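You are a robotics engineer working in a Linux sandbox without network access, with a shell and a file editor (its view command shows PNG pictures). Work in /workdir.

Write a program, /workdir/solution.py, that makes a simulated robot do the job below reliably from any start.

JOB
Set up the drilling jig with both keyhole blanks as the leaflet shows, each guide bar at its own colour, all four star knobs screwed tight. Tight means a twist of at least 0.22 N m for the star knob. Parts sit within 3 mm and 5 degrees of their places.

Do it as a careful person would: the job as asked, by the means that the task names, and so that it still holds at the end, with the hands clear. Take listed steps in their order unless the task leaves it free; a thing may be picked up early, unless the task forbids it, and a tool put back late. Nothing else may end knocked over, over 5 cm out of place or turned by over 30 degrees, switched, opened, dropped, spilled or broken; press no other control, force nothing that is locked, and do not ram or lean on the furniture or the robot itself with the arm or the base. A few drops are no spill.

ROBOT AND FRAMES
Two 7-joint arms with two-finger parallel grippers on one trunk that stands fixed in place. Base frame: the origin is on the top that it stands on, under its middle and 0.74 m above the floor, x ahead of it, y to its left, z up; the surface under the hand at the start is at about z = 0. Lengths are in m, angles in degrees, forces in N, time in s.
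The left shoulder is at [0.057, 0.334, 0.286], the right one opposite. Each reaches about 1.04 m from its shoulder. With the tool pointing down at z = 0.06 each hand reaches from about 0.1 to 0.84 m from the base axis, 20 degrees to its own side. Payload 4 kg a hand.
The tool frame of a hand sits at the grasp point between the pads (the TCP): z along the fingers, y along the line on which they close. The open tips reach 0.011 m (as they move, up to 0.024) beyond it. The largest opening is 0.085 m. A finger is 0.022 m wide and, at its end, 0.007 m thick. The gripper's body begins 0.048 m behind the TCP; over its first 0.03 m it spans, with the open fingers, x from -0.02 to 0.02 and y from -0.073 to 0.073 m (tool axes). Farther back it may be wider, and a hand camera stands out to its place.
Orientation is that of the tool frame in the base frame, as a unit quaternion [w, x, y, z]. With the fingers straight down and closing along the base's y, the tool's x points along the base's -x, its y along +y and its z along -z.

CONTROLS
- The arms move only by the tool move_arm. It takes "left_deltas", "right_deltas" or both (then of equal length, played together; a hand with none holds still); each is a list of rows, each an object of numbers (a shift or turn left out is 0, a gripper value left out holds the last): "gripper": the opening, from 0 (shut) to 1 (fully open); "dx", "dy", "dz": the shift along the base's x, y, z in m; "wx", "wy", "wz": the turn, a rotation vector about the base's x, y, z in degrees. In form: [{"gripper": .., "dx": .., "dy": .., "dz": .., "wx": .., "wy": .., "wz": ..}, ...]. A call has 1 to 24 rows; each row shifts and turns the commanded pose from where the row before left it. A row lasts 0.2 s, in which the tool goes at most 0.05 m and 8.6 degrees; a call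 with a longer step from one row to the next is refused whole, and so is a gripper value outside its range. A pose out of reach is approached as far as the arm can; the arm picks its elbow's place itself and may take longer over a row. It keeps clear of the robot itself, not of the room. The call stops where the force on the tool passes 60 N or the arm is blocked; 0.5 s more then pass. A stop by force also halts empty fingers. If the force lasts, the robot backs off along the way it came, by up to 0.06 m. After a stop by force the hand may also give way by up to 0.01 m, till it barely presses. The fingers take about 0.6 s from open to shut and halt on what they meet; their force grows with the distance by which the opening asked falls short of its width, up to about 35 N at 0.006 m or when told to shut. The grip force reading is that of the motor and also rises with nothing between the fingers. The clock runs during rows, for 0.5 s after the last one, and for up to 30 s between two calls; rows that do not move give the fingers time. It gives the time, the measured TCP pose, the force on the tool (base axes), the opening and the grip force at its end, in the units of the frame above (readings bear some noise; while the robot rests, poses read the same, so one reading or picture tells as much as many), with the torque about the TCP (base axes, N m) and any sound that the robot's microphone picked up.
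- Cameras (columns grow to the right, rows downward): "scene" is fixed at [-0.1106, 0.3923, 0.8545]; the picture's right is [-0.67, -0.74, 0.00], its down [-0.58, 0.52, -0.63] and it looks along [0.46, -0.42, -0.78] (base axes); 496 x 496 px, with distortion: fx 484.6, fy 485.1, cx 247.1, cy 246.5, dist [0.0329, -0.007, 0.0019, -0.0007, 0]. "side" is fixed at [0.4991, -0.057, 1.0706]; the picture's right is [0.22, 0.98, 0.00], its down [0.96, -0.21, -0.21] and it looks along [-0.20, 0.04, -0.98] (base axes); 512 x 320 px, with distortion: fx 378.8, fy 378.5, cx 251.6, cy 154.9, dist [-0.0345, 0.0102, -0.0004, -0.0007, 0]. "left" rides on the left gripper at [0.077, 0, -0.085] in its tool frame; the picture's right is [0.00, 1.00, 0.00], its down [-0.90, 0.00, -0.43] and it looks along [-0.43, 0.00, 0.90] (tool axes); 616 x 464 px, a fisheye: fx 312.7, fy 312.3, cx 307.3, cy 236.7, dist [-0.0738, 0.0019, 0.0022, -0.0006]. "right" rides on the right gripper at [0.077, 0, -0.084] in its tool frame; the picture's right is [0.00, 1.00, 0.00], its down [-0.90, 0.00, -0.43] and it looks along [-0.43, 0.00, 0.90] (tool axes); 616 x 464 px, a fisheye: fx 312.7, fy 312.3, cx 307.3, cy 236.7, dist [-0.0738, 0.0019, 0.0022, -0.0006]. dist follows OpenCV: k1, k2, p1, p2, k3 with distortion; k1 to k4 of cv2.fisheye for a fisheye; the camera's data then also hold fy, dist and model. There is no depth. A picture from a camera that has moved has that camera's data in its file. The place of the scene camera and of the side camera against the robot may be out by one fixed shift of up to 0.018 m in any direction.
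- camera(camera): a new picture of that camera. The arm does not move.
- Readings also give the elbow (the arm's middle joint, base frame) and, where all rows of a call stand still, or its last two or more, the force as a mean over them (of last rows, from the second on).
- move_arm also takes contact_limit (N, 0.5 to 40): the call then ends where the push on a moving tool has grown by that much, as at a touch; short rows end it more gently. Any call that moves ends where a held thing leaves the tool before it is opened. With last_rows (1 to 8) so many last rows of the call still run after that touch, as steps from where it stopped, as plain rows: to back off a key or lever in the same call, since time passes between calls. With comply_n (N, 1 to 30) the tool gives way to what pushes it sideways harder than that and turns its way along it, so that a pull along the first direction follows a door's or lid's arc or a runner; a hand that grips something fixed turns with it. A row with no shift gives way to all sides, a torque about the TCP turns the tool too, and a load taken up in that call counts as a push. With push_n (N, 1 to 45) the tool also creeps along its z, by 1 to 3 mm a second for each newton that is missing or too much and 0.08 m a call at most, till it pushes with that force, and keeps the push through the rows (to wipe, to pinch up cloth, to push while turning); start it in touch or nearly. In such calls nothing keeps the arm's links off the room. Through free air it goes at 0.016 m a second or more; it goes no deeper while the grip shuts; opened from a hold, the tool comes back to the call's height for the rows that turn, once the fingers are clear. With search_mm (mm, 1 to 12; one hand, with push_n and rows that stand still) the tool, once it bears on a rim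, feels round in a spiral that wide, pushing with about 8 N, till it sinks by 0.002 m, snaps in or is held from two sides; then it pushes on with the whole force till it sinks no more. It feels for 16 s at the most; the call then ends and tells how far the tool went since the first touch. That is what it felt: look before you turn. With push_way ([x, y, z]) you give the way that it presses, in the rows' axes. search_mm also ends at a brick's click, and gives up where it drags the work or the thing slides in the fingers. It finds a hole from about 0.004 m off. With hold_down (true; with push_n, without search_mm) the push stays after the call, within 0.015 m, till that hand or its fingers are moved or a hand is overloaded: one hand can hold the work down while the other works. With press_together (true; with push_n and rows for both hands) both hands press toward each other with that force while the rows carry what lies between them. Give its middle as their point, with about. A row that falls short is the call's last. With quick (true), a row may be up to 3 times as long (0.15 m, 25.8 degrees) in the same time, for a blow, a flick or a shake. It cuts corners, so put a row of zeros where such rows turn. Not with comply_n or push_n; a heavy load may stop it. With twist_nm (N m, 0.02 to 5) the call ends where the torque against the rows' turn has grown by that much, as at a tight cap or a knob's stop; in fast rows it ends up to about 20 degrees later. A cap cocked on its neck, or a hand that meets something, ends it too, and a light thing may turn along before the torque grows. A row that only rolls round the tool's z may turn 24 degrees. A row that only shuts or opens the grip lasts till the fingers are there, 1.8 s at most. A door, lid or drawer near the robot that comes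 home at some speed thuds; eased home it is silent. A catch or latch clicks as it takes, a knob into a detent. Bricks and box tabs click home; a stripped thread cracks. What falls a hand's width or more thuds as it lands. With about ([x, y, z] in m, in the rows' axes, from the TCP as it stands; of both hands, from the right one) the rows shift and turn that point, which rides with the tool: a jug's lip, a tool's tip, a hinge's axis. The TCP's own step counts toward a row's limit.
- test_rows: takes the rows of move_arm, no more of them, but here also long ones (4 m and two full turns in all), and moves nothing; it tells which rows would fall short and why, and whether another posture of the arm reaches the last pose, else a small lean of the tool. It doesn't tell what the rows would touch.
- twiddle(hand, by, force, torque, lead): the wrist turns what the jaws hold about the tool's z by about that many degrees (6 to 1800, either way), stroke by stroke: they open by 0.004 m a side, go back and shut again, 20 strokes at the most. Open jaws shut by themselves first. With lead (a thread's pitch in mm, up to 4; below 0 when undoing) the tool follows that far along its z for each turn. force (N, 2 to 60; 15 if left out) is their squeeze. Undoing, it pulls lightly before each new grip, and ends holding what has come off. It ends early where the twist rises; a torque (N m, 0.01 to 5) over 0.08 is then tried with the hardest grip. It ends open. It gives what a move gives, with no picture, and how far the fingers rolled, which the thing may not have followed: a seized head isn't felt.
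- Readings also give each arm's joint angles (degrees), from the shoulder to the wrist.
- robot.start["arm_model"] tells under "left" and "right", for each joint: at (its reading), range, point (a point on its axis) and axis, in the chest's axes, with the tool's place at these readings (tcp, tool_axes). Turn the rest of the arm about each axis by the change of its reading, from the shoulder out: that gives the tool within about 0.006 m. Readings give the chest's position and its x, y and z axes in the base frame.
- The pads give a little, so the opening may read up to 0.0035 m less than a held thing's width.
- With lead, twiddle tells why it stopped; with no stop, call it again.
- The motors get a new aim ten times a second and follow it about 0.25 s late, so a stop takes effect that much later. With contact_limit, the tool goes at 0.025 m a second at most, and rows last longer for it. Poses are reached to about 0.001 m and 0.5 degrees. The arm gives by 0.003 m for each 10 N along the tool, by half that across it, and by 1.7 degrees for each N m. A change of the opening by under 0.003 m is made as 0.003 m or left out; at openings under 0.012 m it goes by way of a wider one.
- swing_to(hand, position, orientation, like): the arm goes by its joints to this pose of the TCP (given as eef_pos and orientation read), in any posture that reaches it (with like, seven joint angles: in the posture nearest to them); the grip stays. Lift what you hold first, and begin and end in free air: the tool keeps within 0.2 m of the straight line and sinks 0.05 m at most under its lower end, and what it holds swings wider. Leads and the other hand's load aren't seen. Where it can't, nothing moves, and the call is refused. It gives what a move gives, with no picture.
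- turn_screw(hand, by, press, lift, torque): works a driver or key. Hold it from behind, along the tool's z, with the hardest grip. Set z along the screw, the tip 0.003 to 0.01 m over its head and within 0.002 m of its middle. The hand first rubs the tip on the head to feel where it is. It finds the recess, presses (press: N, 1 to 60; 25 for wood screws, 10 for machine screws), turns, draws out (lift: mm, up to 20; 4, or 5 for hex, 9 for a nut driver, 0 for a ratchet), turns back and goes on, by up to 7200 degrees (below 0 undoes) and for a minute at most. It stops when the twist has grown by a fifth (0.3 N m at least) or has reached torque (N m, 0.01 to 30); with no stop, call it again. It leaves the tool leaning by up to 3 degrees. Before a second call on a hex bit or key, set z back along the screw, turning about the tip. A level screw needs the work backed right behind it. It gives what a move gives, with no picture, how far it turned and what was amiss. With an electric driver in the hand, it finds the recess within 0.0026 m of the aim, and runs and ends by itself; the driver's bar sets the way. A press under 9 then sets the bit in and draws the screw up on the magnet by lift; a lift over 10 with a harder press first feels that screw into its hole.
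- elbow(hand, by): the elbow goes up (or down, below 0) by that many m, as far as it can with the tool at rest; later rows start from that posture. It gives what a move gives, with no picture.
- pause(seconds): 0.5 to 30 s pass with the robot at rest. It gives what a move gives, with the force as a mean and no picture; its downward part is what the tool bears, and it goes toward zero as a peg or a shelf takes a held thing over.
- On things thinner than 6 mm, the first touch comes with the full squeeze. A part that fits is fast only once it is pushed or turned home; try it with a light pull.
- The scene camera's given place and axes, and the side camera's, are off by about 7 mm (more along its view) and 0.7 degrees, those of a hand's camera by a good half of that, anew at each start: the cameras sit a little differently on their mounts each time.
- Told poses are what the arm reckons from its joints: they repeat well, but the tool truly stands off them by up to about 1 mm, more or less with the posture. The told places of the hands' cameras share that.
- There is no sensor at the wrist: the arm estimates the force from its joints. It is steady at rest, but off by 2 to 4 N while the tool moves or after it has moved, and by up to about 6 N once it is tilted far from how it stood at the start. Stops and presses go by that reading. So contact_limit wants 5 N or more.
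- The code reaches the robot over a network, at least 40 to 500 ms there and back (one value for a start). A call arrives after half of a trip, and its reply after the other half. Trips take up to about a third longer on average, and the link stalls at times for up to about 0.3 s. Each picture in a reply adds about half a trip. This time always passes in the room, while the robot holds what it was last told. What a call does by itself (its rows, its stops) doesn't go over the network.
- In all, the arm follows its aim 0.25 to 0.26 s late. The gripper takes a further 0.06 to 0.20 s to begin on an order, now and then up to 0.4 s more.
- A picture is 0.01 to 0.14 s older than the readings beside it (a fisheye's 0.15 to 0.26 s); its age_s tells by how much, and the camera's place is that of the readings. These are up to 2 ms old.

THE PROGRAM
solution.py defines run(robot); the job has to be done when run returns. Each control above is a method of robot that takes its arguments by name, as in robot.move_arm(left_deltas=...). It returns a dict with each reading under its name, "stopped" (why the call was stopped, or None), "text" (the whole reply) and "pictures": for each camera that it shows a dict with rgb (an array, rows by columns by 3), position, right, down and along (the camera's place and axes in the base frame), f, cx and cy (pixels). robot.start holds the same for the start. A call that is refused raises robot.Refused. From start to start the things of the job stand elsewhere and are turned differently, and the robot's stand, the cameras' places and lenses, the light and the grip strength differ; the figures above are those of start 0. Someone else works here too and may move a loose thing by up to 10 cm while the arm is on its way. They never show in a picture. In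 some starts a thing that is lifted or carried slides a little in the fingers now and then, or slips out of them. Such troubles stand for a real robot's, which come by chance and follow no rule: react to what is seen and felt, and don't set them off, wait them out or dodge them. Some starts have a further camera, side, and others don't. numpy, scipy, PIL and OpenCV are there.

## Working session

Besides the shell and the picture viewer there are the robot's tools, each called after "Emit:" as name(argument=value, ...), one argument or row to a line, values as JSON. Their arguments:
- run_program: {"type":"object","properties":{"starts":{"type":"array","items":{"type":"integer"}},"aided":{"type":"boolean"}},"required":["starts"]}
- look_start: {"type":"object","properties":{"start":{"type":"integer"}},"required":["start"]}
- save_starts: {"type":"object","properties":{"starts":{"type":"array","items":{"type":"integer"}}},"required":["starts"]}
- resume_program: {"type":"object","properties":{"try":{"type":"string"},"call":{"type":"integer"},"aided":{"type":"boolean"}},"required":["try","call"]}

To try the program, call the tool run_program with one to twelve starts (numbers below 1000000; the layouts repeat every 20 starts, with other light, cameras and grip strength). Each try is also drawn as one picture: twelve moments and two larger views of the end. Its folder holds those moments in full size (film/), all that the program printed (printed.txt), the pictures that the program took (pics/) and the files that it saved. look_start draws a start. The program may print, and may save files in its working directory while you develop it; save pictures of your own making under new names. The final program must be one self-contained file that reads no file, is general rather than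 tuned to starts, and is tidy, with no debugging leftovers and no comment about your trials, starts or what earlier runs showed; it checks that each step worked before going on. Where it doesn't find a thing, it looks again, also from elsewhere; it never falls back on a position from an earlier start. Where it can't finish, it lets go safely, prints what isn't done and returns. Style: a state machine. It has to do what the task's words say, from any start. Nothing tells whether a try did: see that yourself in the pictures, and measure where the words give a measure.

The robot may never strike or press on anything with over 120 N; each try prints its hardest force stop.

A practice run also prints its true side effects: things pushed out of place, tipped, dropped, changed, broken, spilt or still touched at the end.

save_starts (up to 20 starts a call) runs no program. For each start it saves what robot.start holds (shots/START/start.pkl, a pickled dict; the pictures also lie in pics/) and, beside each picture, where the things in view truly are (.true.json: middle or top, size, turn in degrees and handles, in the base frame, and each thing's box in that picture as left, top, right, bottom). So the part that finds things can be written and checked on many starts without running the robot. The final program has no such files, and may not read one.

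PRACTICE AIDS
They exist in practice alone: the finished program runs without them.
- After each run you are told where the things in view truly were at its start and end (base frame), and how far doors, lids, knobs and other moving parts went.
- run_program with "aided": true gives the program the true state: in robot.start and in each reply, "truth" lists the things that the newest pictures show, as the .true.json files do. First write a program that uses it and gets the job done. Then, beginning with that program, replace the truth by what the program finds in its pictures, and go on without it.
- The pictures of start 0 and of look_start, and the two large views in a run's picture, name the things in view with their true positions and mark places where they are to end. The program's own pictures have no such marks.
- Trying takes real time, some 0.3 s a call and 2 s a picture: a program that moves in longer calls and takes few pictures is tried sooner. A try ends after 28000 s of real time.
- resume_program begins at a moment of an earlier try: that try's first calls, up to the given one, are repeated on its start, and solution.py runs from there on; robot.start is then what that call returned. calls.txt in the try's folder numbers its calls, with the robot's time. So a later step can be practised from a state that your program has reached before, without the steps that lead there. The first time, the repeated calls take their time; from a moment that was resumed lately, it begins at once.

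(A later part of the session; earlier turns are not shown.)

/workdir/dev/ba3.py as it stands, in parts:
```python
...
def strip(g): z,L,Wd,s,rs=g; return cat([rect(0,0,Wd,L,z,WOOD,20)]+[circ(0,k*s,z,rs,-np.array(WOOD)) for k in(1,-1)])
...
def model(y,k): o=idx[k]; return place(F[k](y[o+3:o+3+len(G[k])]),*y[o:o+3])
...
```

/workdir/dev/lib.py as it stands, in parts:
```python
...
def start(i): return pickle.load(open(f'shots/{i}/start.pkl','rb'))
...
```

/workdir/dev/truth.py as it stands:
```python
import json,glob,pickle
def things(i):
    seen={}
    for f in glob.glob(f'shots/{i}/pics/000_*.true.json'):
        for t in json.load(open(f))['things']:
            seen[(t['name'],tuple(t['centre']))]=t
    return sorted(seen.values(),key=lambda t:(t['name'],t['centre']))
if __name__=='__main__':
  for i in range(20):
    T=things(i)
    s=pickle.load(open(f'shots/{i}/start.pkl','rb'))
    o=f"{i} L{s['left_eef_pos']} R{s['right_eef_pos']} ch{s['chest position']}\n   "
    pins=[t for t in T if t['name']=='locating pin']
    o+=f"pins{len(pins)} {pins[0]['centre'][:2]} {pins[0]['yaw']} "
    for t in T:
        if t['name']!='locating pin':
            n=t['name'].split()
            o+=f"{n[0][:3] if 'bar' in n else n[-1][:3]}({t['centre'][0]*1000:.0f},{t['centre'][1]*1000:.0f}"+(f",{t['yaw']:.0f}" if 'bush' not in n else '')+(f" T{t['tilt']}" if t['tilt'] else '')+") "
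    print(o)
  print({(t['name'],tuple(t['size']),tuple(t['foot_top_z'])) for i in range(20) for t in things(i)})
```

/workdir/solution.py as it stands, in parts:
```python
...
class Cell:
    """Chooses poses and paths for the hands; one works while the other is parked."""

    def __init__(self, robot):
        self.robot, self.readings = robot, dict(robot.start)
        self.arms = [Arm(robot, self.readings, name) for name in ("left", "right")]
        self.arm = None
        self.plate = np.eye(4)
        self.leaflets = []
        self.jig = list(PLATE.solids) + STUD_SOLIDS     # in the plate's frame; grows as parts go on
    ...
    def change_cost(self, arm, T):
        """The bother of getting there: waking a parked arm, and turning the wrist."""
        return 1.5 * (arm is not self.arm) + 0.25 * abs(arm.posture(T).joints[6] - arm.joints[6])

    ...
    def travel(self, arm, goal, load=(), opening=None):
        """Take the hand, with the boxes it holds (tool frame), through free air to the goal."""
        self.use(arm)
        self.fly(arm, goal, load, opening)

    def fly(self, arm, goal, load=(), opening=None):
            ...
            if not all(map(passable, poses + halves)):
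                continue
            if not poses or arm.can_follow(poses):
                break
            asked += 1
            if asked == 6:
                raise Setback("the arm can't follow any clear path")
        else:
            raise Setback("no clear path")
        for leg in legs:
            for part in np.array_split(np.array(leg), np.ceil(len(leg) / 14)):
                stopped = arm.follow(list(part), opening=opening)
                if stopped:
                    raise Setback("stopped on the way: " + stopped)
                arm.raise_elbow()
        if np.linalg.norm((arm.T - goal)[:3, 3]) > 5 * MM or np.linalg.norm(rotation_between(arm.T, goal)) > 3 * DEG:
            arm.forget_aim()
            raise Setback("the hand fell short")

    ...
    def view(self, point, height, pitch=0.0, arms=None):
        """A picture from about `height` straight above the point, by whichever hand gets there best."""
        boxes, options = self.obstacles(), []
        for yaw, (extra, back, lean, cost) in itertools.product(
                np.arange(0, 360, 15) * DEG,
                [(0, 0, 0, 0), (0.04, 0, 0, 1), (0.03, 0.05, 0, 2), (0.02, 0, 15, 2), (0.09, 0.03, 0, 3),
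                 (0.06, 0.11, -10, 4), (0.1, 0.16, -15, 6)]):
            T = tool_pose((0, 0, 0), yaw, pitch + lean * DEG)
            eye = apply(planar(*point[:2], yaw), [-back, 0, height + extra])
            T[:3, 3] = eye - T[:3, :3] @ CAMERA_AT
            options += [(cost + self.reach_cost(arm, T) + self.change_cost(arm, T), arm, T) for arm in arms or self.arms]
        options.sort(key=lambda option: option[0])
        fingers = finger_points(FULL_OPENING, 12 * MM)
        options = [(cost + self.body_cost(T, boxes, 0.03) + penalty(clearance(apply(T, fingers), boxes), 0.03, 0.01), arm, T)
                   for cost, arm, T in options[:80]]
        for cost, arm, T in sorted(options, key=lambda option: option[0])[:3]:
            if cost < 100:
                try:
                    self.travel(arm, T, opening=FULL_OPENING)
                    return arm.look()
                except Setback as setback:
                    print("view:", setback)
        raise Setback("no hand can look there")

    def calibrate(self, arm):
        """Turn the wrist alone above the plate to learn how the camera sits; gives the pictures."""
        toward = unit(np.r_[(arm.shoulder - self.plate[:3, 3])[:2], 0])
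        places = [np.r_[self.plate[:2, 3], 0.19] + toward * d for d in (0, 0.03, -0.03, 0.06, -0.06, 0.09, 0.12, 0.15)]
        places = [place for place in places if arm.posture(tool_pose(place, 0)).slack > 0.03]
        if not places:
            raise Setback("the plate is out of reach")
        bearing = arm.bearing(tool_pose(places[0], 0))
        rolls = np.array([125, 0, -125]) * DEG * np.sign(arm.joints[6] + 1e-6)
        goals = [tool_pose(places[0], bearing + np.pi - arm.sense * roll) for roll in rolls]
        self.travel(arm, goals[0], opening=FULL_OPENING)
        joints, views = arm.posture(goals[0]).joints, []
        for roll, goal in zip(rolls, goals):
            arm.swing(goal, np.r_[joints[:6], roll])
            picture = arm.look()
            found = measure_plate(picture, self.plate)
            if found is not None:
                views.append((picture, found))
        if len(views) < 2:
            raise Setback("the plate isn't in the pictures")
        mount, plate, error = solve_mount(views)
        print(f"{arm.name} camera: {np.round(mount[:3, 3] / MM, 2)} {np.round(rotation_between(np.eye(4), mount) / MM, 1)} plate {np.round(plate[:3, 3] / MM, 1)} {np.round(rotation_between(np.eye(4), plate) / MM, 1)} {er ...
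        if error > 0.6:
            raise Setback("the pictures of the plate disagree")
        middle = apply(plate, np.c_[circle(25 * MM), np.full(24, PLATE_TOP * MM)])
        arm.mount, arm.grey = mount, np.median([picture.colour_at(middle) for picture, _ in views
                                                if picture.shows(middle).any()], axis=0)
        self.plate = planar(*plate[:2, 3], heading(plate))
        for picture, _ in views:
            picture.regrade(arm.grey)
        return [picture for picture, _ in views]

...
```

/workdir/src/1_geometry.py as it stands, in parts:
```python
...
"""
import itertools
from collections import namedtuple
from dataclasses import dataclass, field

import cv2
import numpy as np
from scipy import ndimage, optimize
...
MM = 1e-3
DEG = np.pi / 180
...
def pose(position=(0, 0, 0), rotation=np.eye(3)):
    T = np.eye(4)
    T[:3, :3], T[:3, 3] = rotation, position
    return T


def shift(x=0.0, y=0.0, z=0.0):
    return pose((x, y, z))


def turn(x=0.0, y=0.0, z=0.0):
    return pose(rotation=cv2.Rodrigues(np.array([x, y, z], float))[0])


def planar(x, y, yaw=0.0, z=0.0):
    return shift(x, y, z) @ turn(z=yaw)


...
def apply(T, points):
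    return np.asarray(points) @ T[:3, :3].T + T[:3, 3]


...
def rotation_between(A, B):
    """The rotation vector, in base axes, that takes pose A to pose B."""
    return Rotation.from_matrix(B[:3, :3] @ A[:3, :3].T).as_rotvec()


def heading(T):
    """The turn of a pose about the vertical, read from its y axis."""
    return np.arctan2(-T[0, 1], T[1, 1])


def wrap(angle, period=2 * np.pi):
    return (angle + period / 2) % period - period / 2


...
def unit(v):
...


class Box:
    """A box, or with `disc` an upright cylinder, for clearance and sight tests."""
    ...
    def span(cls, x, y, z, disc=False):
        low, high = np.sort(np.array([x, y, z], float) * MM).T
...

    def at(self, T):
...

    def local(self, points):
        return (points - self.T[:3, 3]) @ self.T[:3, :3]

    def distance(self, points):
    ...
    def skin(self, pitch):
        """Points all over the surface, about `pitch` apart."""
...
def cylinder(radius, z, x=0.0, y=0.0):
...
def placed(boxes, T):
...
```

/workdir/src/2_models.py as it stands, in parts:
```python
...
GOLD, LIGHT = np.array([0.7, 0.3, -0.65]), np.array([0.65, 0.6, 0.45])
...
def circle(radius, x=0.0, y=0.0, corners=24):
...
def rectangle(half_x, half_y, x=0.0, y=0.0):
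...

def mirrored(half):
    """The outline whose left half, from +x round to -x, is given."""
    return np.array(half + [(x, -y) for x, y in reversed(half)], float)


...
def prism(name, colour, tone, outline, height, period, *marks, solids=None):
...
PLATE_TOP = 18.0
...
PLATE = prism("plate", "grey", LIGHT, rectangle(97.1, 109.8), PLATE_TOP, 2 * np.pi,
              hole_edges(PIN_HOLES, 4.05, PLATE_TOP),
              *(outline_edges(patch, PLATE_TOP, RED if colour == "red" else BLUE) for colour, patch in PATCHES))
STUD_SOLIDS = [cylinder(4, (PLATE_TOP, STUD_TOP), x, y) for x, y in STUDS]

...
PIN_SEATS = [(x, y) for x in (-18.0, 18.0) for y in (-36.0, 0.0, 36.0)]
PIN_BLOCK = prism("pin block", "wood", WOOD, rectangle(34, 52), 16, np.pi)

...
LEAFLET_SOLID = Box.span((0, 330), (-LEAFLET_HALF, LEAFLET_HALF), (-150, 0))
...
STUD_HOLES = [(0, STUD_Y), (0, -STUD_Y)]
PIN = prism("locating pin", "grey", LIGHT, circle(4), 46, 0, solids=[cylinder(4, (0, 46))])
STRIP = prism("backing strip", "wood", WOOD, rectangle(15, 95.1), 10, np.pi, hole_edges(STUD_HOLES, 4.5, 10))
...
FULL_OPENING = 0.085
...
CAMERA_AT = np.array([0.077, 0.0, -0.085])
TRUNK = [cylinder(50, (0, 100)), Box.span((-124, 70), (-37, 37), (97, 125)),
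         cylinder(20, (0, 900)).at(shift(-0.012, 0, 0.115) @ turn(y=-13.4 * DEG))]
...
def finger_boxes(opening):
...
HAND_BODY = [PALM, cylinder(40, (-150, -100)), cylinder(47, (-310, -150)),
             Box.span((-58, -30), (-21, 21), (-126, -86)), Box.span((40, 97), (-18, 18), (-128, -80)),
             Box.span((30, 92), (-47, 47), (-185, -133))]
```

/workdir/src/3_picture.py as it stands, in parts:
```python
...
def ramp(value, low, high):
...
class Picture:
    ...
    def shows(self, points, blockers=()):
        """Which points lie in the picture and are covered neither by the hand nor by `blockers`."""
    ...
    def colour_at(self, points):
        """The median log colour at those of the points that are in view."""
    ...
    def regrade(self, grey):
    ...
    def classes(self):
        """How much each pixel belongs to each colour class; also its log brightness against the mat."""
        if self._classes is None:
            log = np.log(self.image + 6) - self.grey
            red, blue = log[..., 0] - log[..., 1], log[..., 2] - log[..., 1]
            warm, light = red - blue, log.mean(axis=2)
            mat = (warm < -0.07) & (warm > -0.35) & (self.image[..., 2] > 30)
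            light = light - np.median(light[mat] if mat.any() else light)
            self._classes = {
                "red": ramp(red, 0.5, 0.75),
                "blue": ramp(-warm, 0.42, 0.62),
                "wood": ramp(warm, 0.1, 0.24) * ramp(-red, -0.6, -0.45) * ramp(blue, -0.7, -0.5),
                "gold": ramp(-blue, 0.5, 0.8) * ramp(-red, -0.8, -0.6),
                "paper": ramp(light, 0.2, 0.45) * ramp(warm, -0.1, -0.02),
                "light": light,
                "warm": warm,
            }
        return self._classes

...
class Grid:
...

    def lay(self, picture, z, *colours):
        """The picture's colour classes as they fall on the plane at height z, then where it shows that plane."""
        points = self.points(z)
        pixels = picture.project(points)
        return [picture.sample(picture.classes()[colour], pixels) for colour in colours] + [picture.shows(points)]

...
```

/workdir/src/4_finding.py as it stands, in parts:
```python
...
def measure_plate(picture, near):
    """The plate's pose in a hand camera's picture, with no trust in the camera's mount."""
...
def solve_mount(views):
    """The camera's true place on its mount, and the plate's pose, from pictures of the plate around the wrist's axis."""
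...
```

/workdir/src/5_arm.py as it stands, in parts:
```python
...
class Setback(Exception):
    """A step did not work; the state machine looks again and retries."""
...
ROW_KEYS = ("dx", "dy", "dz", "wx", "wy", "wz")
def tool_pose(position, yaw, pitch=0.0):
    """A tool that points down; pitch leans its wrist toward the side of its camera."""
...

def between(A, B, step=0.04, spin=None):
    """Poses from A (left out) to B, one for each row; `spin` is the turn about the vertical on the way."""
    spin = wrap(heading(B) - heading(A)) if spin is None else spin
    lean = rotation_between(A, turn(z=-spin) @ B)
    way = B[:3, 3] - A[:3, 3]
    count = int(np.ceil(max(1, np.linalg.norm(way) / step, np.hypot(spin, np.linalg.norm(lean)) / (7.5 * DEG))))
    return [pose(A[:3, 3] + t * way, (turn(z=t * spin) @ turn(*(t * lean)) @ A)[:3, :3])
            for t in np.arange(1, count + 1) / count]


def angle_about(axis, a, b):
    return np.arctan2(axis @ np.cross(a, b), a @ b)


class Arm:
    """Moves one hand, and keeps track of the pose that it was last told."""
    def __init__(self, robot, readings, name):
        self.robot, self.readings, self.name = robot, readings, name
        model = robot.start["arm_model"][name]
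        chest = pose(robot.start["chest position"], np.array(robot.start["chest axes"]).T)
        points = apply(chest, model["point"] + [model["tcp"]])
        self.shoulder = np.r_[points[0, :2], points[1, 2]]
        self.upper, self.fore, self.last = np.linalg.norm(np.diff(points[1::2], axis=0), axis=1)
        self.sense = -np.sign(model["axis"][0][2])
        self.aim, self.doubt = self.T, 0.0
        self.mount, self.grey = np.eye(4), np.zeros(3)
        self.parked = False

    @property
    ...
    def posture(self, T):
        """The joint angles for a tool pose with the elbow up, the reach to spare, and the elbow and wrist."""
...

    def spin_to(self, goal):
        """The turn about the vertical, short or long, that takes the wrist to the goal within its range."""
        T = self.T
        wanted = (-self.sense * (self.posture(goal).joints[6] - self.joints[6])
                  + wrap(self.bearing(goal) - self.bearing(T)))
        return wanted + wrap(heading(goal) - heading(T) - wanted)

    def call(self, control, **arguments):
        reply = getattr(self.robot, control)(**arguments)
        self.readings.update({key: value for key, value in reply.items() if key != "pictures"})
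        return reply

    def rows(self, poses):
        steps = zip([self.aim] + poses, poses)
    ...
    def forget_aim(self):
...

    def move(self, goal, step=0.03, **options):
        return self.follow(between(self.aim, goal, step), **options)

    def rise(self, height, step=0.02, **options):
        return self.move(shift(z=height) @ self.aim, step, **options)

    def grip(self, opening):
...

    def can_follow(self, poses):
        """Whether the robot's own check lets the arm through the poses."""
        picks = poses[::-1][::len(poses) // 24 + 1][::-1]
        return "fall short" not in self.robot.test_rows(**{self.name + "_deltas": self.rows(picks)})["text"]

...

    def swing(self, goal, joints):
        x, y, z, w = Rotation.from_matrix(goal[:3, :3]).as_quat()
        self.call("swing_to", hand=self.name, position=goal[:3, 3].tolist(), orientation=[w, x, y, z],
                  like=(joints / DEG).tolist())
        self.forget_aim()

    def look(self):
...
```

View /tmp/a.png

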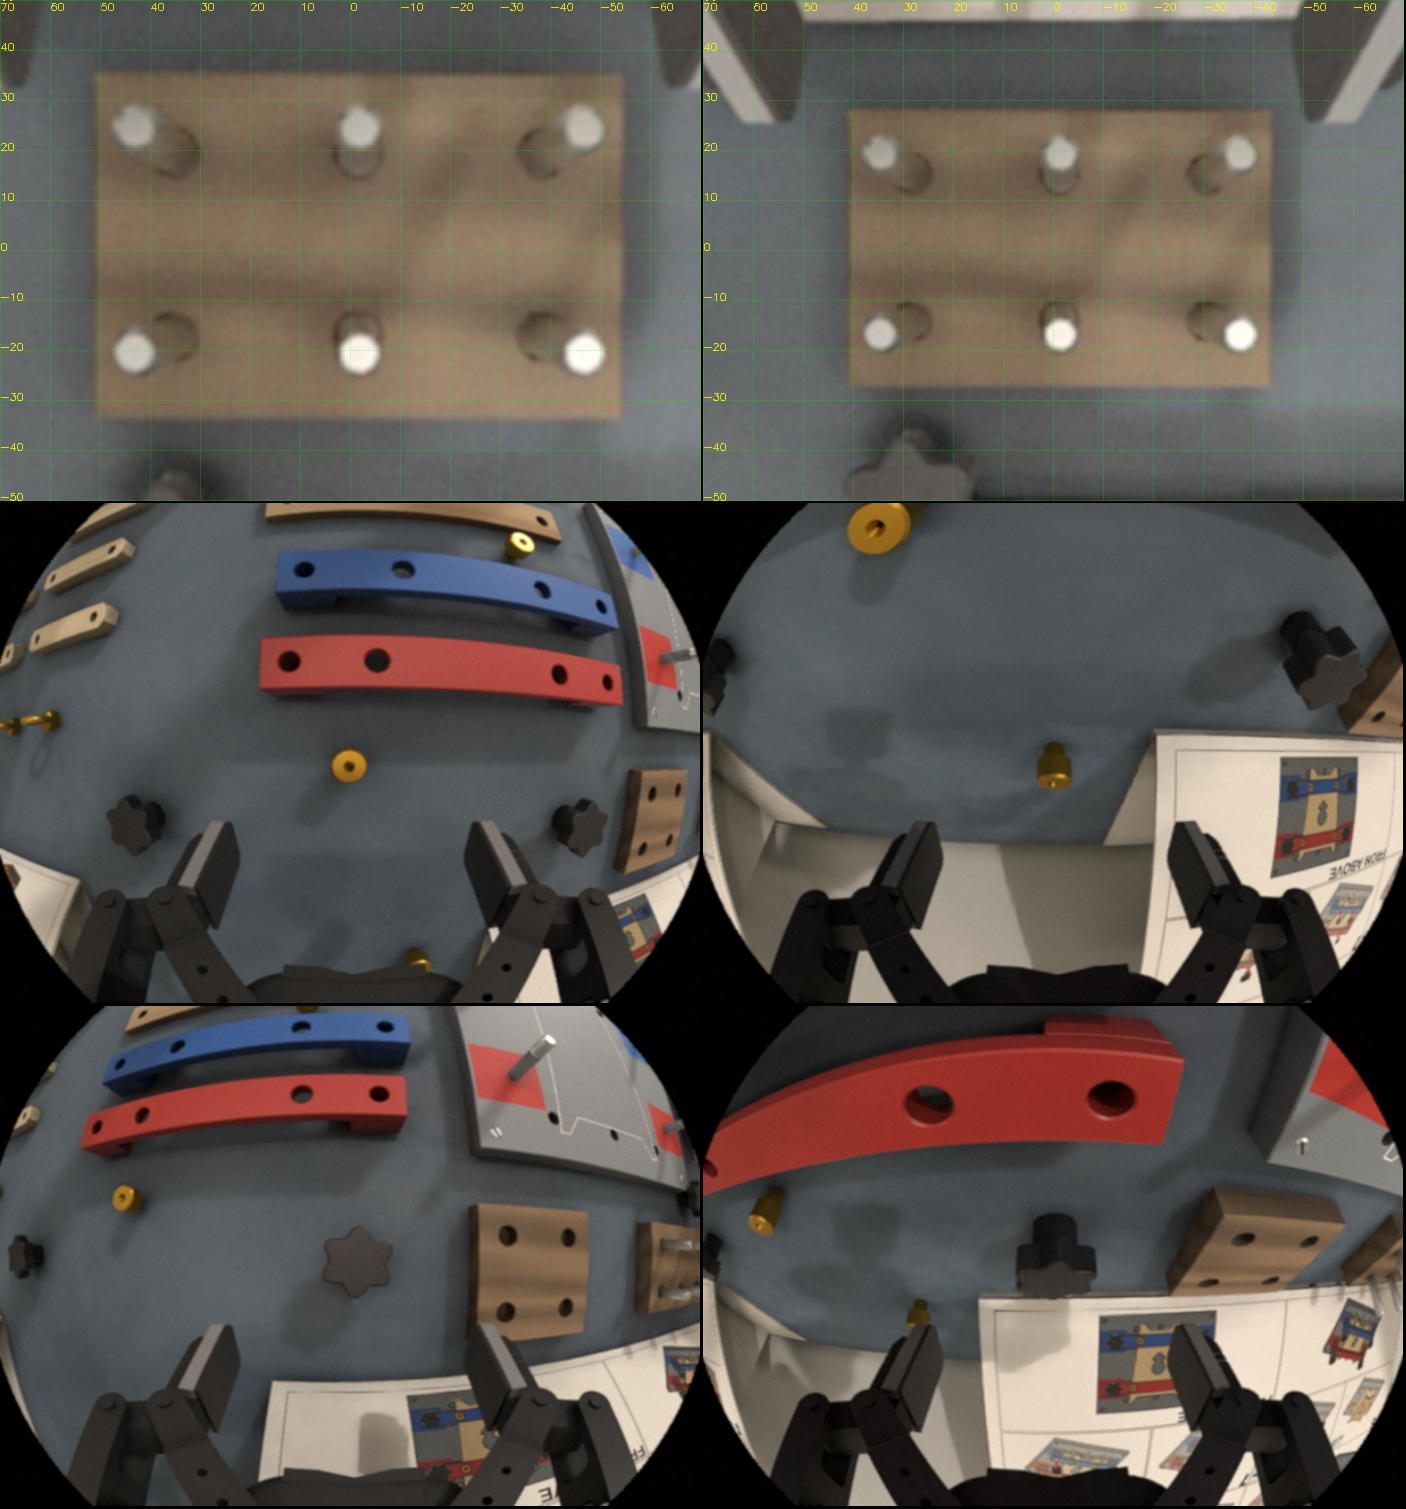

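```bash
cd /workdir && python3 - <<'EOF'
import re
def sub(f,a,b,n=1):
    s=open(f).read(); assert a in s,(f,a); open(f,'w').write(s.replace(a,b,n))
sub('src/1_geometry.py','import itertools\nfrom collections import namedtuple\nfrom dataclasses import dataclass, field\n','import itertools\nfrom collections import namedtuple\nfrom dataclasses import dataclass\nfrom enum import Enum, auto\nfrom functools import lru_cache\n')
sub('src/1_geometry.py','''    def local(self, points):''','''    def grown(self, by):
        return Box(self.T, self.half + by, self.disc)

    def local(self, points):''')
sub('src/2_models.py','rectangle(34, 52), 16, np.pi)','rectangle(34, 52), 18, np.pi)\nPIN_SINK = 13.0     # how deep a pin stands in the block, and in the plate')
sub('src/2_models.py','''PIN = prism("locating pin", "grey", LIGHT, circle(4), 46, 0, solids=[cylinder(4, (0, 46))])''','''PIN = prism("locating pin", "grey", LIGHT, circle(3.4), 46, 0, solids=[cylinder(4, (0, 46))])''')
sub('src/2_models.py','''def mirrored(half):''','''def widened(outline, by):
    return cv2.convexHull((outline[:, None] + circle(by, corners=8)).reshape(-1, 2).astype(np.float32))[:, 0]


def mirrored(half):''')
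sub('src/2_models.py','''STUD_SOLIDS =''','''WALL = Box.span((500, 1000), (-1500, 1500), (0, 1500))      # behind the leaflet
STUD_SOLIDS =''')
sub('src/3_picture.py','''            self._classes = {''','''            hue = cv2.GaussianBlur(warm, (0, 0), 1.0)
            self._classes = {''')
sub('src/3_picture.py','''                "light": light,
''','''                "dark": ramp(hue, -0.11, -0.02) * ramp(-hue, -0.26, -0.16) * ramp(-light, 0.1, 0.35),
                "mat": ramp(-hue, 0.03, 0.08) * ramp(hue, -0.42, -0.32),
                "light": light,
''')
sub('src/3_picture.py','''    def lay(self, picture, z, *colours):''','''    def lay(self, picture, z, *colours, blockers=()):''')
sub('src/3_picture.py','''[picture.shows(points)]''','''[picture.shows(points, blockers)]''')
s=open('src/5_arm.py').read()
a=s.index('def between('); b=s.index('def angle_about')
s=s[:a]+'''def between(A, B, step):
    """Poses from A (left out) to B, one for each row."""
    way, spin = B[:3, 3] - A[:3, 3], rotation_between(A, B)
    count = int(np.ceil(max(1, np.linalg.norm(way) / step, np.linalg.norm(spin) / (7 * DEG))))
    return [pose(A[:3, 3] + t * way, (turn(*(t * spin)) @ A)[:3, :3]) for t in np.arange(1, count + 1) / count]


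'''+s[b:]
s=s.replace('''        self.shoulder = np.r_''','''        self.hinges = list(zip(points, np.array(model["axis"]) @ chest[:3, :3].T, np.array(model["at"]) * DEG))
        self.tool = chest @ pose(model["tcp"], Rotation.from_matrix(np.array(model["tool_axes"]).T).as_matrix())
        self.shoulder = np.r_''')
a=s.index('    def spin_to'); b=s.index('    def call(')
s=s[:a]+'''    def forward(self, joints):
        """The tool's pose, and the elbow and wrist, at these joint angles."""
        T, points = np.eye(4), []
        for (point, axis, zero), angle in zip(self.hinges, joints):
            points.append(apply(T, point))
            T = T @ shift(*point) @ turn(*((angle - zero) * axis)) @ shift(*-point)
        return T @ self.tool, (points[3], points[5])

    def spine(self, links):
        """Points along the middle of the upper arm and the forearm."""
        elbow, wrist = links
        return np.vstack([np.linspace(self.shoulder, elbow, 7)[2:], np.linspace(elbow, wrist, 7)[1:]])

'''+s[b:]
a=s.index('    def can_follow'); b=s.index('    def swing')
s=s[:a]+s[b:]
s=s.replace('def move(self, goal, step=0.03','def move(self, goal, step=0.025')
open('src/5_arm.py','w').write(s)
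EOF
cat > src/6_cell.py <<'EOF'

# ---------------------------------------------------------------- both arms among the obstacles

BODY_POINTS = np.vstack([box.skin(20 * MM) for box in HAND_BODY])
LOW_THINGS = 0.032      # loose parts and their holders are all lower than this
IMPOSSIBLE = 100.0      # a cost that rules a choice out


@lru_cache(maxsize=64)
def finger_points(opening, pitch):
    return np.vstack([box.skin(pitch) for box in finger_boxes(opening)])


def distances(points, boxes, most):
    """The least distance from the points to each box that may lie within `most` of them."""
    middle = (points.min(axis=0) + points.max(axis=0))[None] / 2
    radius = np.linalg.norm(points - middle, axis=1).max()
    return [box.distance(points).min() for box in boxes if box.distance(middle)[0] < radius + most]


def clearance(points, boxes, most=0.03):
    return min([most] + distances(points, boxes, most))


def penalty(room, wanted, needed):
    """A cost that rises as the room shrinks below what is wanted, and is impossible below what is needed."""
    return 4 * max(0.0, 1 - room / wanted) ** 2 + (IMPOSSIBLE + 1e4 * (needed - room) if room < needed else 0)


class Cell:
    """Chooses poses and paths for the hands; one works while the other is parked."""

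    def __init__(self, robot):
        self.robot, self.readings = robot, dict(robot.start)
        self.arms = [Arm(robot, self.readings, name) for name in ("left", "right")]
        self.arm = None
        self.plate = np.eye(4)
        self.leaflets = []
        self.jig = PLATE.solids + STUD_SOLIDS       # in the plate's frame; grows as parts go on
        self.pins = []                              # the pins that still stand in their block
        self.random = np.random.default_rng(0)

    def other(self, arm):
        return self.arms[arm is self.arms[0]]

    def furniture(self):
        bases = [cylinder(52, (0, 350)).at(shift(*arm.shoulder[:2])) for arm in self.arms]
        return TRUNK + bases + [LEAFLET_SOLID.at(T) for T in self.leaflets]

    def obstacles(self):
        return self.furniture() + placed(self.jig + [WALL], self.plate) + self.pins

    def link_room(self, arm, links):
        return clearance(arm.spine(links), TRUNK + [WALL.at(self.plate)], 0.1) - 0.05

    def reach_cost(self, arm, T):
        """How awkward the pose is for this arm: reach, wrist range, and its links near the trunk or the wall."""
        joints, slack, links = arm.posture(T)
        return (penalty(slack, 0.04, 0.0) + penalty(np.pi - abs(joints[6]), 40 * DEG, 12 * DEG)
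                + penalty(abs(joints[5]), 20 * DEG, 0.0) + penalty(self.link_room(arm, links), 0.03, 0.005))

    def body_cost(self, T, boxes, wanted=0.015):
        return penalty(clearance(apply(T, BODY_POINTS), boxes, wanted), wanted, 4 * MM)

    def change_cost(self, arm, T):
        """The bother of getting there: waking a parked arm, and turning the wrist."""
        return 1.5 * (arm is not self.arm) + 0.25 * abs(arm.posture(T).joints[6] - arm.joints[6])

    # ------------------------------------------------------------ paths

    def routes(self, arm, goal, height, tries):
        """Ways to the goal as (straight moves out, postures to swing through, straight moves in), the plain one first."""
        def lifted(T, z):
            return shift(z=max(0.0, z - T[2, 3])) @ T

        def aside(T, attempt):
            return shift(*self.random.normal(0, 0.04, 2)) @ T if attempt > 8 and self.random.random() < 0.4 else T

        for attempt in range(tries):
            z = height + [0, 0.04, 0.1, 0.17][attempt % 4]
            out, into = aside(arm.aim, attempt), aside(goal, attempt)
            first, last = arm.posture(lifted(out, z)), arm.posture(lifted(into, z))
            postures = [arm.joints + wrap(first.joints - arm.posture(arm.aim).joints), last.joints]
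            if attempt > 3 and self.random.random() < 0.7:
                via = np.array([np.interp(self.random.random(), (0, 1), pair) for pair in zip(*postures)])
                T = shift(*self.random.normal(0, 0.03 + attempt * MM, 2)) @ arm.forward(via)[0]
                middle = arm.posture(lifted(T, z))
                if middle.slack < 0:
                    continue
                postures.insert(1, np.r_[middle.joints[:6], via[6]])
            yield [out, lifted(out, z)], postures, [lifted(into, z), into, goal]

    def find_route(self, arm, goal, load, opening, tries):
        other = self.other(arm)
        boxes = self.obstacles() + placed(HAND_BODY, other.T)
        boxes += [Box(pose(point), [0.05] * 3, disc=True) for point in other.spine(other.forward(other.joints)[1])]
        cloud = np.vstack([BODY_POINTS] + [finger_points(round(width, 3), 12 * MM) for width in (arm.opening, opening)]
                          + [box.skin(8 * MM) for box in load])
        ends = [(T[:3, 3], clearance(apply(T, cloud), boxes)) for T in (arm.aim, goal)]
        slack = min(0.0, arm.posture(arm.aim).slack - 0.005)
        link_room = min(0.005, self.link_room(arm, arm.forward(arm.joints)[1]) - 0.005)
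        hang = -min(apply(pose(rotation=T[:3, :3]), cloud)[:, 2].min() for T in (arm.aim, goal))
        height = max(box.T[2, 3] + box.half[2] for box in self.jig) + 0.022

        def clear(T):
            needed = min([0.012] + [room - 2 * MM + 0.1 * np.linalg.norm(T[:3, 3] - end) for end, room in ends])
            return clearance(apply(T, cloud), boxes) >= needed

        def straight(corners):
            return all(arm.posture(T).slack >= slack and abs(arm.posture(T).joints[6]) < 173 * DEG and clear(T)
                       for A, B in zip(corners, corners[1:]) if not np.allclose(A, B) for T in between(A, B, 0.015))

        def swung(postures):
            for a, b in zip(postures, postures[1:]):
                count = int((np.abs(b - a) * [0.6, 0.6, 0.4, 0.5, 0.3, 0.3, 0.12]).max() / 0.015) + 2
                for T, links in map(arm.forward, np.linspace(a, b, count)[1:]):
                    if (apply(T, cloud)[:, 2].min() < LOW_THINGS + 0.025 or not clear(T)
                            or self.link_room(arm, links) < link_room):
                        return False
            return True

        for out, postures, into in self.routes(arm, goal, height + hang, tries):
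            if straight([arm.aim] + out) and straight(into) and swung(postures):
                return out, postures, into
        raise Setback("no clear path")

    def fly(self, arm, goal, load=(), opening=None, tries=120):
        """Take the hand, with the boxes it holds (tool frame), through free air to the goal."""
        out, postures, into = self.find_route(arm, goal, load, opening or arm.opening, tries)
        for T in out:
            if not np.allclose(T, arm.aim, atol=MM):
                arm.glide(T)
        hops = [joints for a, b in zip(postures, postures[1:])
                for joints in np.linspace(a, b, int(np.abs(b - a)[:2].max() / (55 * DEG)) + 2)[1:]]
        for joints in hops[:-1]:
            arm.swing(arm.forward(joints)[0], joints)
        arm.swing(into[0], hops[-1])
        if not np.allclose(into[0], into[1], atol=MM) and not np.allclose(into[1], goal, atol=MM):
            arm.glide(into[1])
        arm.glide(goal, opening=opening)
        if np.linalg.norm((arm.T - goal)[:3, 3]) > 5 * MM or np.linalg.norm(rotation_between(arm.T, goal)) > 3 * DEG:
            arm.forget_aim()
            raise Setback("the hand fell short")

    def travel(self, arm, goal, load=(), opening=None):
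        self.park(self.other(arm))
        self.arm, arm.parked = arm, False
        self.fly(arm, goal, load, opening)

    def park(self, arm):
        """Swing an arm to its own side, as far round as the room allows."""
        outward = np.sign(arm.shoulder[1] - self.other(arm).shoulder[1])
        for bearing, (radius, z) in itertools.product(np.arange(90, -31, -15) * DEG * outward, [(0.3, 0.3), (0.24, 0.43)]):
            if arm.parked:
                return
            place = apply(planar(*arm.shoulder[:2], bearing), [radius, 0, z])
            poses = [tool_pose(place, yaw) for yaw in np.arange(0, 360, 20) * DEG]
            T = min(poses, key=lambda T: self.reach_cost(arm, T) + self.change_cost(arm, T)
                    + self.body_cost(T, self.obstacles(), 0.03))
            try:
                self.find_route(arm, T, (), arm.opening, 1)
            except Setback:
                continue
            self.fly(arm, T)
            arm.parked = True
        if not arm.parked:
            raise Setback(f"the {arm.name} arm can't move aside")

    # ------------------------------------------------------------ looking

    def view(self, point, height, arms=None):
        """A picture from about `height` straight above the point, by whichever hand gets there best."""
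        boxes, options = self.obstacles(), []
        for yaw, (extra, back, pitch, cost) in itertools.product(
                np.arange(0, 360, 15) * DEG + self.random.uniform(0, 15 * DEG),
                [(0, 0, 12, 0), (0.04, 0, 12, 1), (0.03, 0.04, 0, 2), (0.02, 0, 27, 2), (0.09, 0.03, 8, 3),
                 (0.03, -0.05, 35, 4), (0.06, 0.11, -10, 4), (0.1, 0.16, -15, 6)]):
            T = tool_pose((0, 0, 0), yaw, pitch * DEG)
            eye = apply(planar(*point[:2], yaw), [-back, 0, height + extra])
            T[:3, 3] = eye - T[:3, :3] @ CAMERA_AT
            options += [(cost + self.reach_cost(arm, T) + self.change_cost(arm, T), arm, T)
                        for arm in arms or self.arms if arm.calibrated]
        fingers, costed = finger_points(FULL_OPENING, 12 * MM), []
        for cost, arm, T in sorted(options, key=lambda option: option[0]):
            if cost < IMPOSSIBLE and sum(other[0] < cost for other in costed) < 3:
                cost += self.body_cost(T, boxes, 0.03) + penalty(clearance(apply(T, fingers), boxes), 0.03, 0.01)
                costed.append((cost, arm, T))
        for cost, arm, T in sorted(costed, key=lambda option: option[0])[:3]:
            if cost < IMPOSSIBLE:
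                try:
                    self.travel(arm, T, opening=FULL_OPENING)
                    return arm.look()
                except Setback as setback:
                    print("looking from elsewhere:", setback)
        raise Setback("no hand can look there")

    def calibrate(self, arm):
        """Turn the wrist alone above the plate to learn how the camera sits; gives the pictures."""
        toward = unit(np.r_[(arm.shoulder - self.plate[:3, 3])[:2], 0])
        places = [np.r_[self.plate[:2, 3], 0.19] + toward * d for d in (0, 0.03, -0.03, 0.06, -0.06, 0.09, 0.12, 0.15)]
        places = [place for place in places if arm.posture(tool_pose(place, 0)).slack > 0.03]
        if not places:
            raise Setback("the plate is out of reach")
        bearing = arm.bearing(tool_pose(places[0], 0))
        rolls = np.array([125, 0, -125]) * DEG * np.sign(arm.joints[6] + 1e-6)
        goals = [tool_pose(places[0], bearing + np.pi - arm.sense * roll) for roll in rolls]
        self.travel(arm, goals[0], opening=FULL_OPENING)
        joints, views = arm.posture(goals[0]).joints, []
        for roll, goal in zip(rolls, goals):
            arm.swing(goal, np.r_[joints[:6], roll])
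            picture = arm.look()
            found = measure_plate(picture, self.plate)
            if found is not None:
                views.append((picture, found))
        if len(views) < 2:
            raise Setback("the plate isn't in the pictures")
        mount, plate, error = solve_mount(views)
        note(f"{arm.name} camera: {mm(mount[:3, 3])} plate {show(plate)} {error:.2f} {len(views)}")  # DEV
        if error > 0.6:
            raise Setback("the pictures of the plate disagree")
        middle = apply(plate, np.c_[circle(25 * MM), np.full(24, PLATE_TOP * MM)])
        arm.mount, arm.grey = mount, np.median([picture.colour_at(middle) for picture, _ in views
                                                if picture.shows(middle).any()], axis=0)
        self.plate = arm.plate = planar(*plate[:2, 3], heading(plate))
        arm.calibrated = True
        for picture, _ in views:
            picture.regrade(arm.grey)
        return [picture for picture, _ in views]
EOF
python3 - <<'EOF'
def sub(f,a,b,n=1):
    s=open(f).read(); assert a in s,(f,a); open(f,'w').write(s.replace(a,b,n))
import os; os.chdir('/workdir')
sub('src/5_arm.py','''        self.parked = False
''','''        self.plate = None       # the plate's pose as this arm reckons it
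        self.calibrated = self.parked = False
''')
sub('src/5_arm.py','''    def rise(self, height, step=0.02, **options):
        return self.move(shift(z=height) @ self.aim, step, **options)
''','''    def glide(self, goal, step=0.025, **options):
        """A straight move on which nothing should be met."""
        stopped = self.move(goal, step, **options)
        if stopped:
            raise Setback("stopped on the way: " + stopped)
''')
sub('src/5_arm.py','''        self.call("swing_to", hand=self.name, position=goal[:3, 3].tolist(), orientation=[w, x, y, z],
                  like=(joints / DEG).tolist())
        self.forget_aim()
''','''        stopped = self.call("swing_to", hand=self.name, position=goal[:3, 3].tolist(), orientation=[w, x, y, z],
                            like=(joints / DEG).tolist())["stopped"]
        self.forget_aim()
        if stopped:
            raise Setback("stopped on the way: " + stopped)
''')
sub('src/5_arm.py','''        reply = getattr(self.robot, control)(**arguments)
''','''        try:
            reply = getattr(self.robot, control)(**arguments)
        except self.robot.Refused as refusal:
            raise Setback(f"{control} was refused: {refusal}") from None
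''')
EOF
cat > dev/devhead.py <<'EOF'


# DEVTOOLS
import pickle, time, os
LOG = []
def note(*a): print(*a)
def mm(v): return '[' + ' '.join(f'{x * 1e3:.1f}' for x in np.ravel(v)) + ']'
def show(T): return mm(T[:3, 3]) + '[' + ' '.join(f'{x / DEG:.1f}' for x in rotation_between(np.eye(4), T)) + ']'
class Logged:
    def __init__(s, robot):
        s.r = robot; s.start = robot.start; s.Refused = robot.Refused; s.n = 0; s.f = open('log.txt', 'w')
    def __getattr__(s, name):
        def call(**k):
            s.n += 1
            d = {a: (f"{len(v)}rows " + ' '.join(f"{q}={sum(r.get(q, 0) for r in v) * (1e3 if q[0] == 'd' else 1):.1f}" for q in ROW_KEYS) + f" g={v[0].get('gripper')}" if a.endswith('deltas') else np.round(v, 3).tolist() if isinstance(v, (list, float)) else v) for a, v in k.items()}
            try: r = getattr(s.r, name)(**k)
            except s.Refused as e:
                print(s.n, name, d, 'REFUSED', e, file=s.f, flush=True); raise
            h = k.get('hand') or k.get('camera') or ('left' if 'left_deltas' in k else 'right' if 'right_deltas' in k else getattr(s, '__dict__').get('h', 'left')); s.h = h
            if name not in ('pause', 'camera') and h + '_eef_pos' in r:
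                extra = ' | '.join(l for l in r['text'].split('\n') if not l.split(':')[0].strip() in r and l.strip())
                print(s.n, f"t={r['clock']}", name, d, '->', mm(r[h + '_eef_pos']), 'F', r[h + '_wrist_force'], 'M', r[h + '_ft_torque'], 'open', r[h + '_opening'], 'q', r[h + '_joint angles'], extra, file=s.f, flush=True)
            elif name == 'camera': print(s.n, 'camera', h, file=s.f, flush=True)
            return r
        return call
EOF
cat > dev/t6.py <<'EOF'
import sys;sys.path.insert(0,'dev')
from lib import *
class R:
    Refused=KeyError
    def __init__(s,i): s.start=start(i)
for i in (0,6):
  c=Cell(R(i))
  for a in c.arms:
    for T in (tool_pose((0.3,0,0.1),0.3,0.2),tool_pose((0.3,0.6*np.sign(a.shoulder[1]),0.05),2.3,-0.3),a.T):
        p=a.posture(T); F,l=a.forward(p.joints); print(a.name,np.round(p.joints/DEG),(F-T)[:3,3]*1e3,rotation_between(F,T)/DEG, (a.forward(a.joints)[0]-a.T)[:3,3]*1e3)
EOF
python3 dev/t6.py
```

```text
left [ 63.  29.   0. 114.  19.  36.  85.] [-1.38  -0.341 -0.118] [-0.011 -0.004 -0.002] [ 0.458  0.206 -0.059]
left [-62.  36.   0. 118. -28.  36. 135.] [ 1.145 -0.704  0.061] [ 0.008 -0.006 -0.001] [ 0.458  0.206 -0.059]
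left [  6.  15.   0.  94.  -0.  71. 174.] [-0.332 -1.303 -0.13 ] [-0.005 -0.01  -0.003] [ 0.458  0.206 -0.059]
right [ 60.  26.   0. 120.  17.  27. 122.] [-1.133  0.674 -0.023] [ 0.002 -0.001  0.011] [0.06  0.133 0.046]
right [-48.  29.   0. 139.   1.  -5.  -0.] [1.006 0.736 0.03 ] [-0.001 -0.007  0.014] [0.06  0.133 0.046]
right [ 40.  13.   0.  88.   0.  79. 140.] [-0.82   1.065  0.028] [ 0.001 -0.005  0.006] [0.06  0.133 0.046]
left [ 62.  29.   0. 114.  19.  36.  85.] [-1.26  -0.574 -0.137] [-0.009 -0.002  0.016] [ 0.141  0.259 -0.097]
left [-62.  36.   0. 118. -28.  36. 135.] [ 1.232 -0.531  0.012] [ 0.007 -0.006  0.016] [ 0.141  0.259 -0.097]
left [ -19.   28.    0.   76.    0.   76. -161.] [ 0.429 -1.435 -0.146] [ 0.004 -0.008  0.016] [ 0.141  0.259 -0.097]
right [ 60.  26.   0. 120.  17.  27. 122.] [-1.192  0.572  0.011] [-0.004  0.002  0.001] [ 0.169 -0.154  0.165]
right [-48.  29.   0. 139.   0.  -5.  -0.] [1.006 0.855 0.088] [-0.001  0.003  0.001] [ 0.169 -0.154  0.165]
right [ 45.  19.   0.  81.  -0.  79. 135.] [-0.936  0.883  0.046] [-0.003  0.009  0.006] [ 0.169 -0.154  0.165]
```

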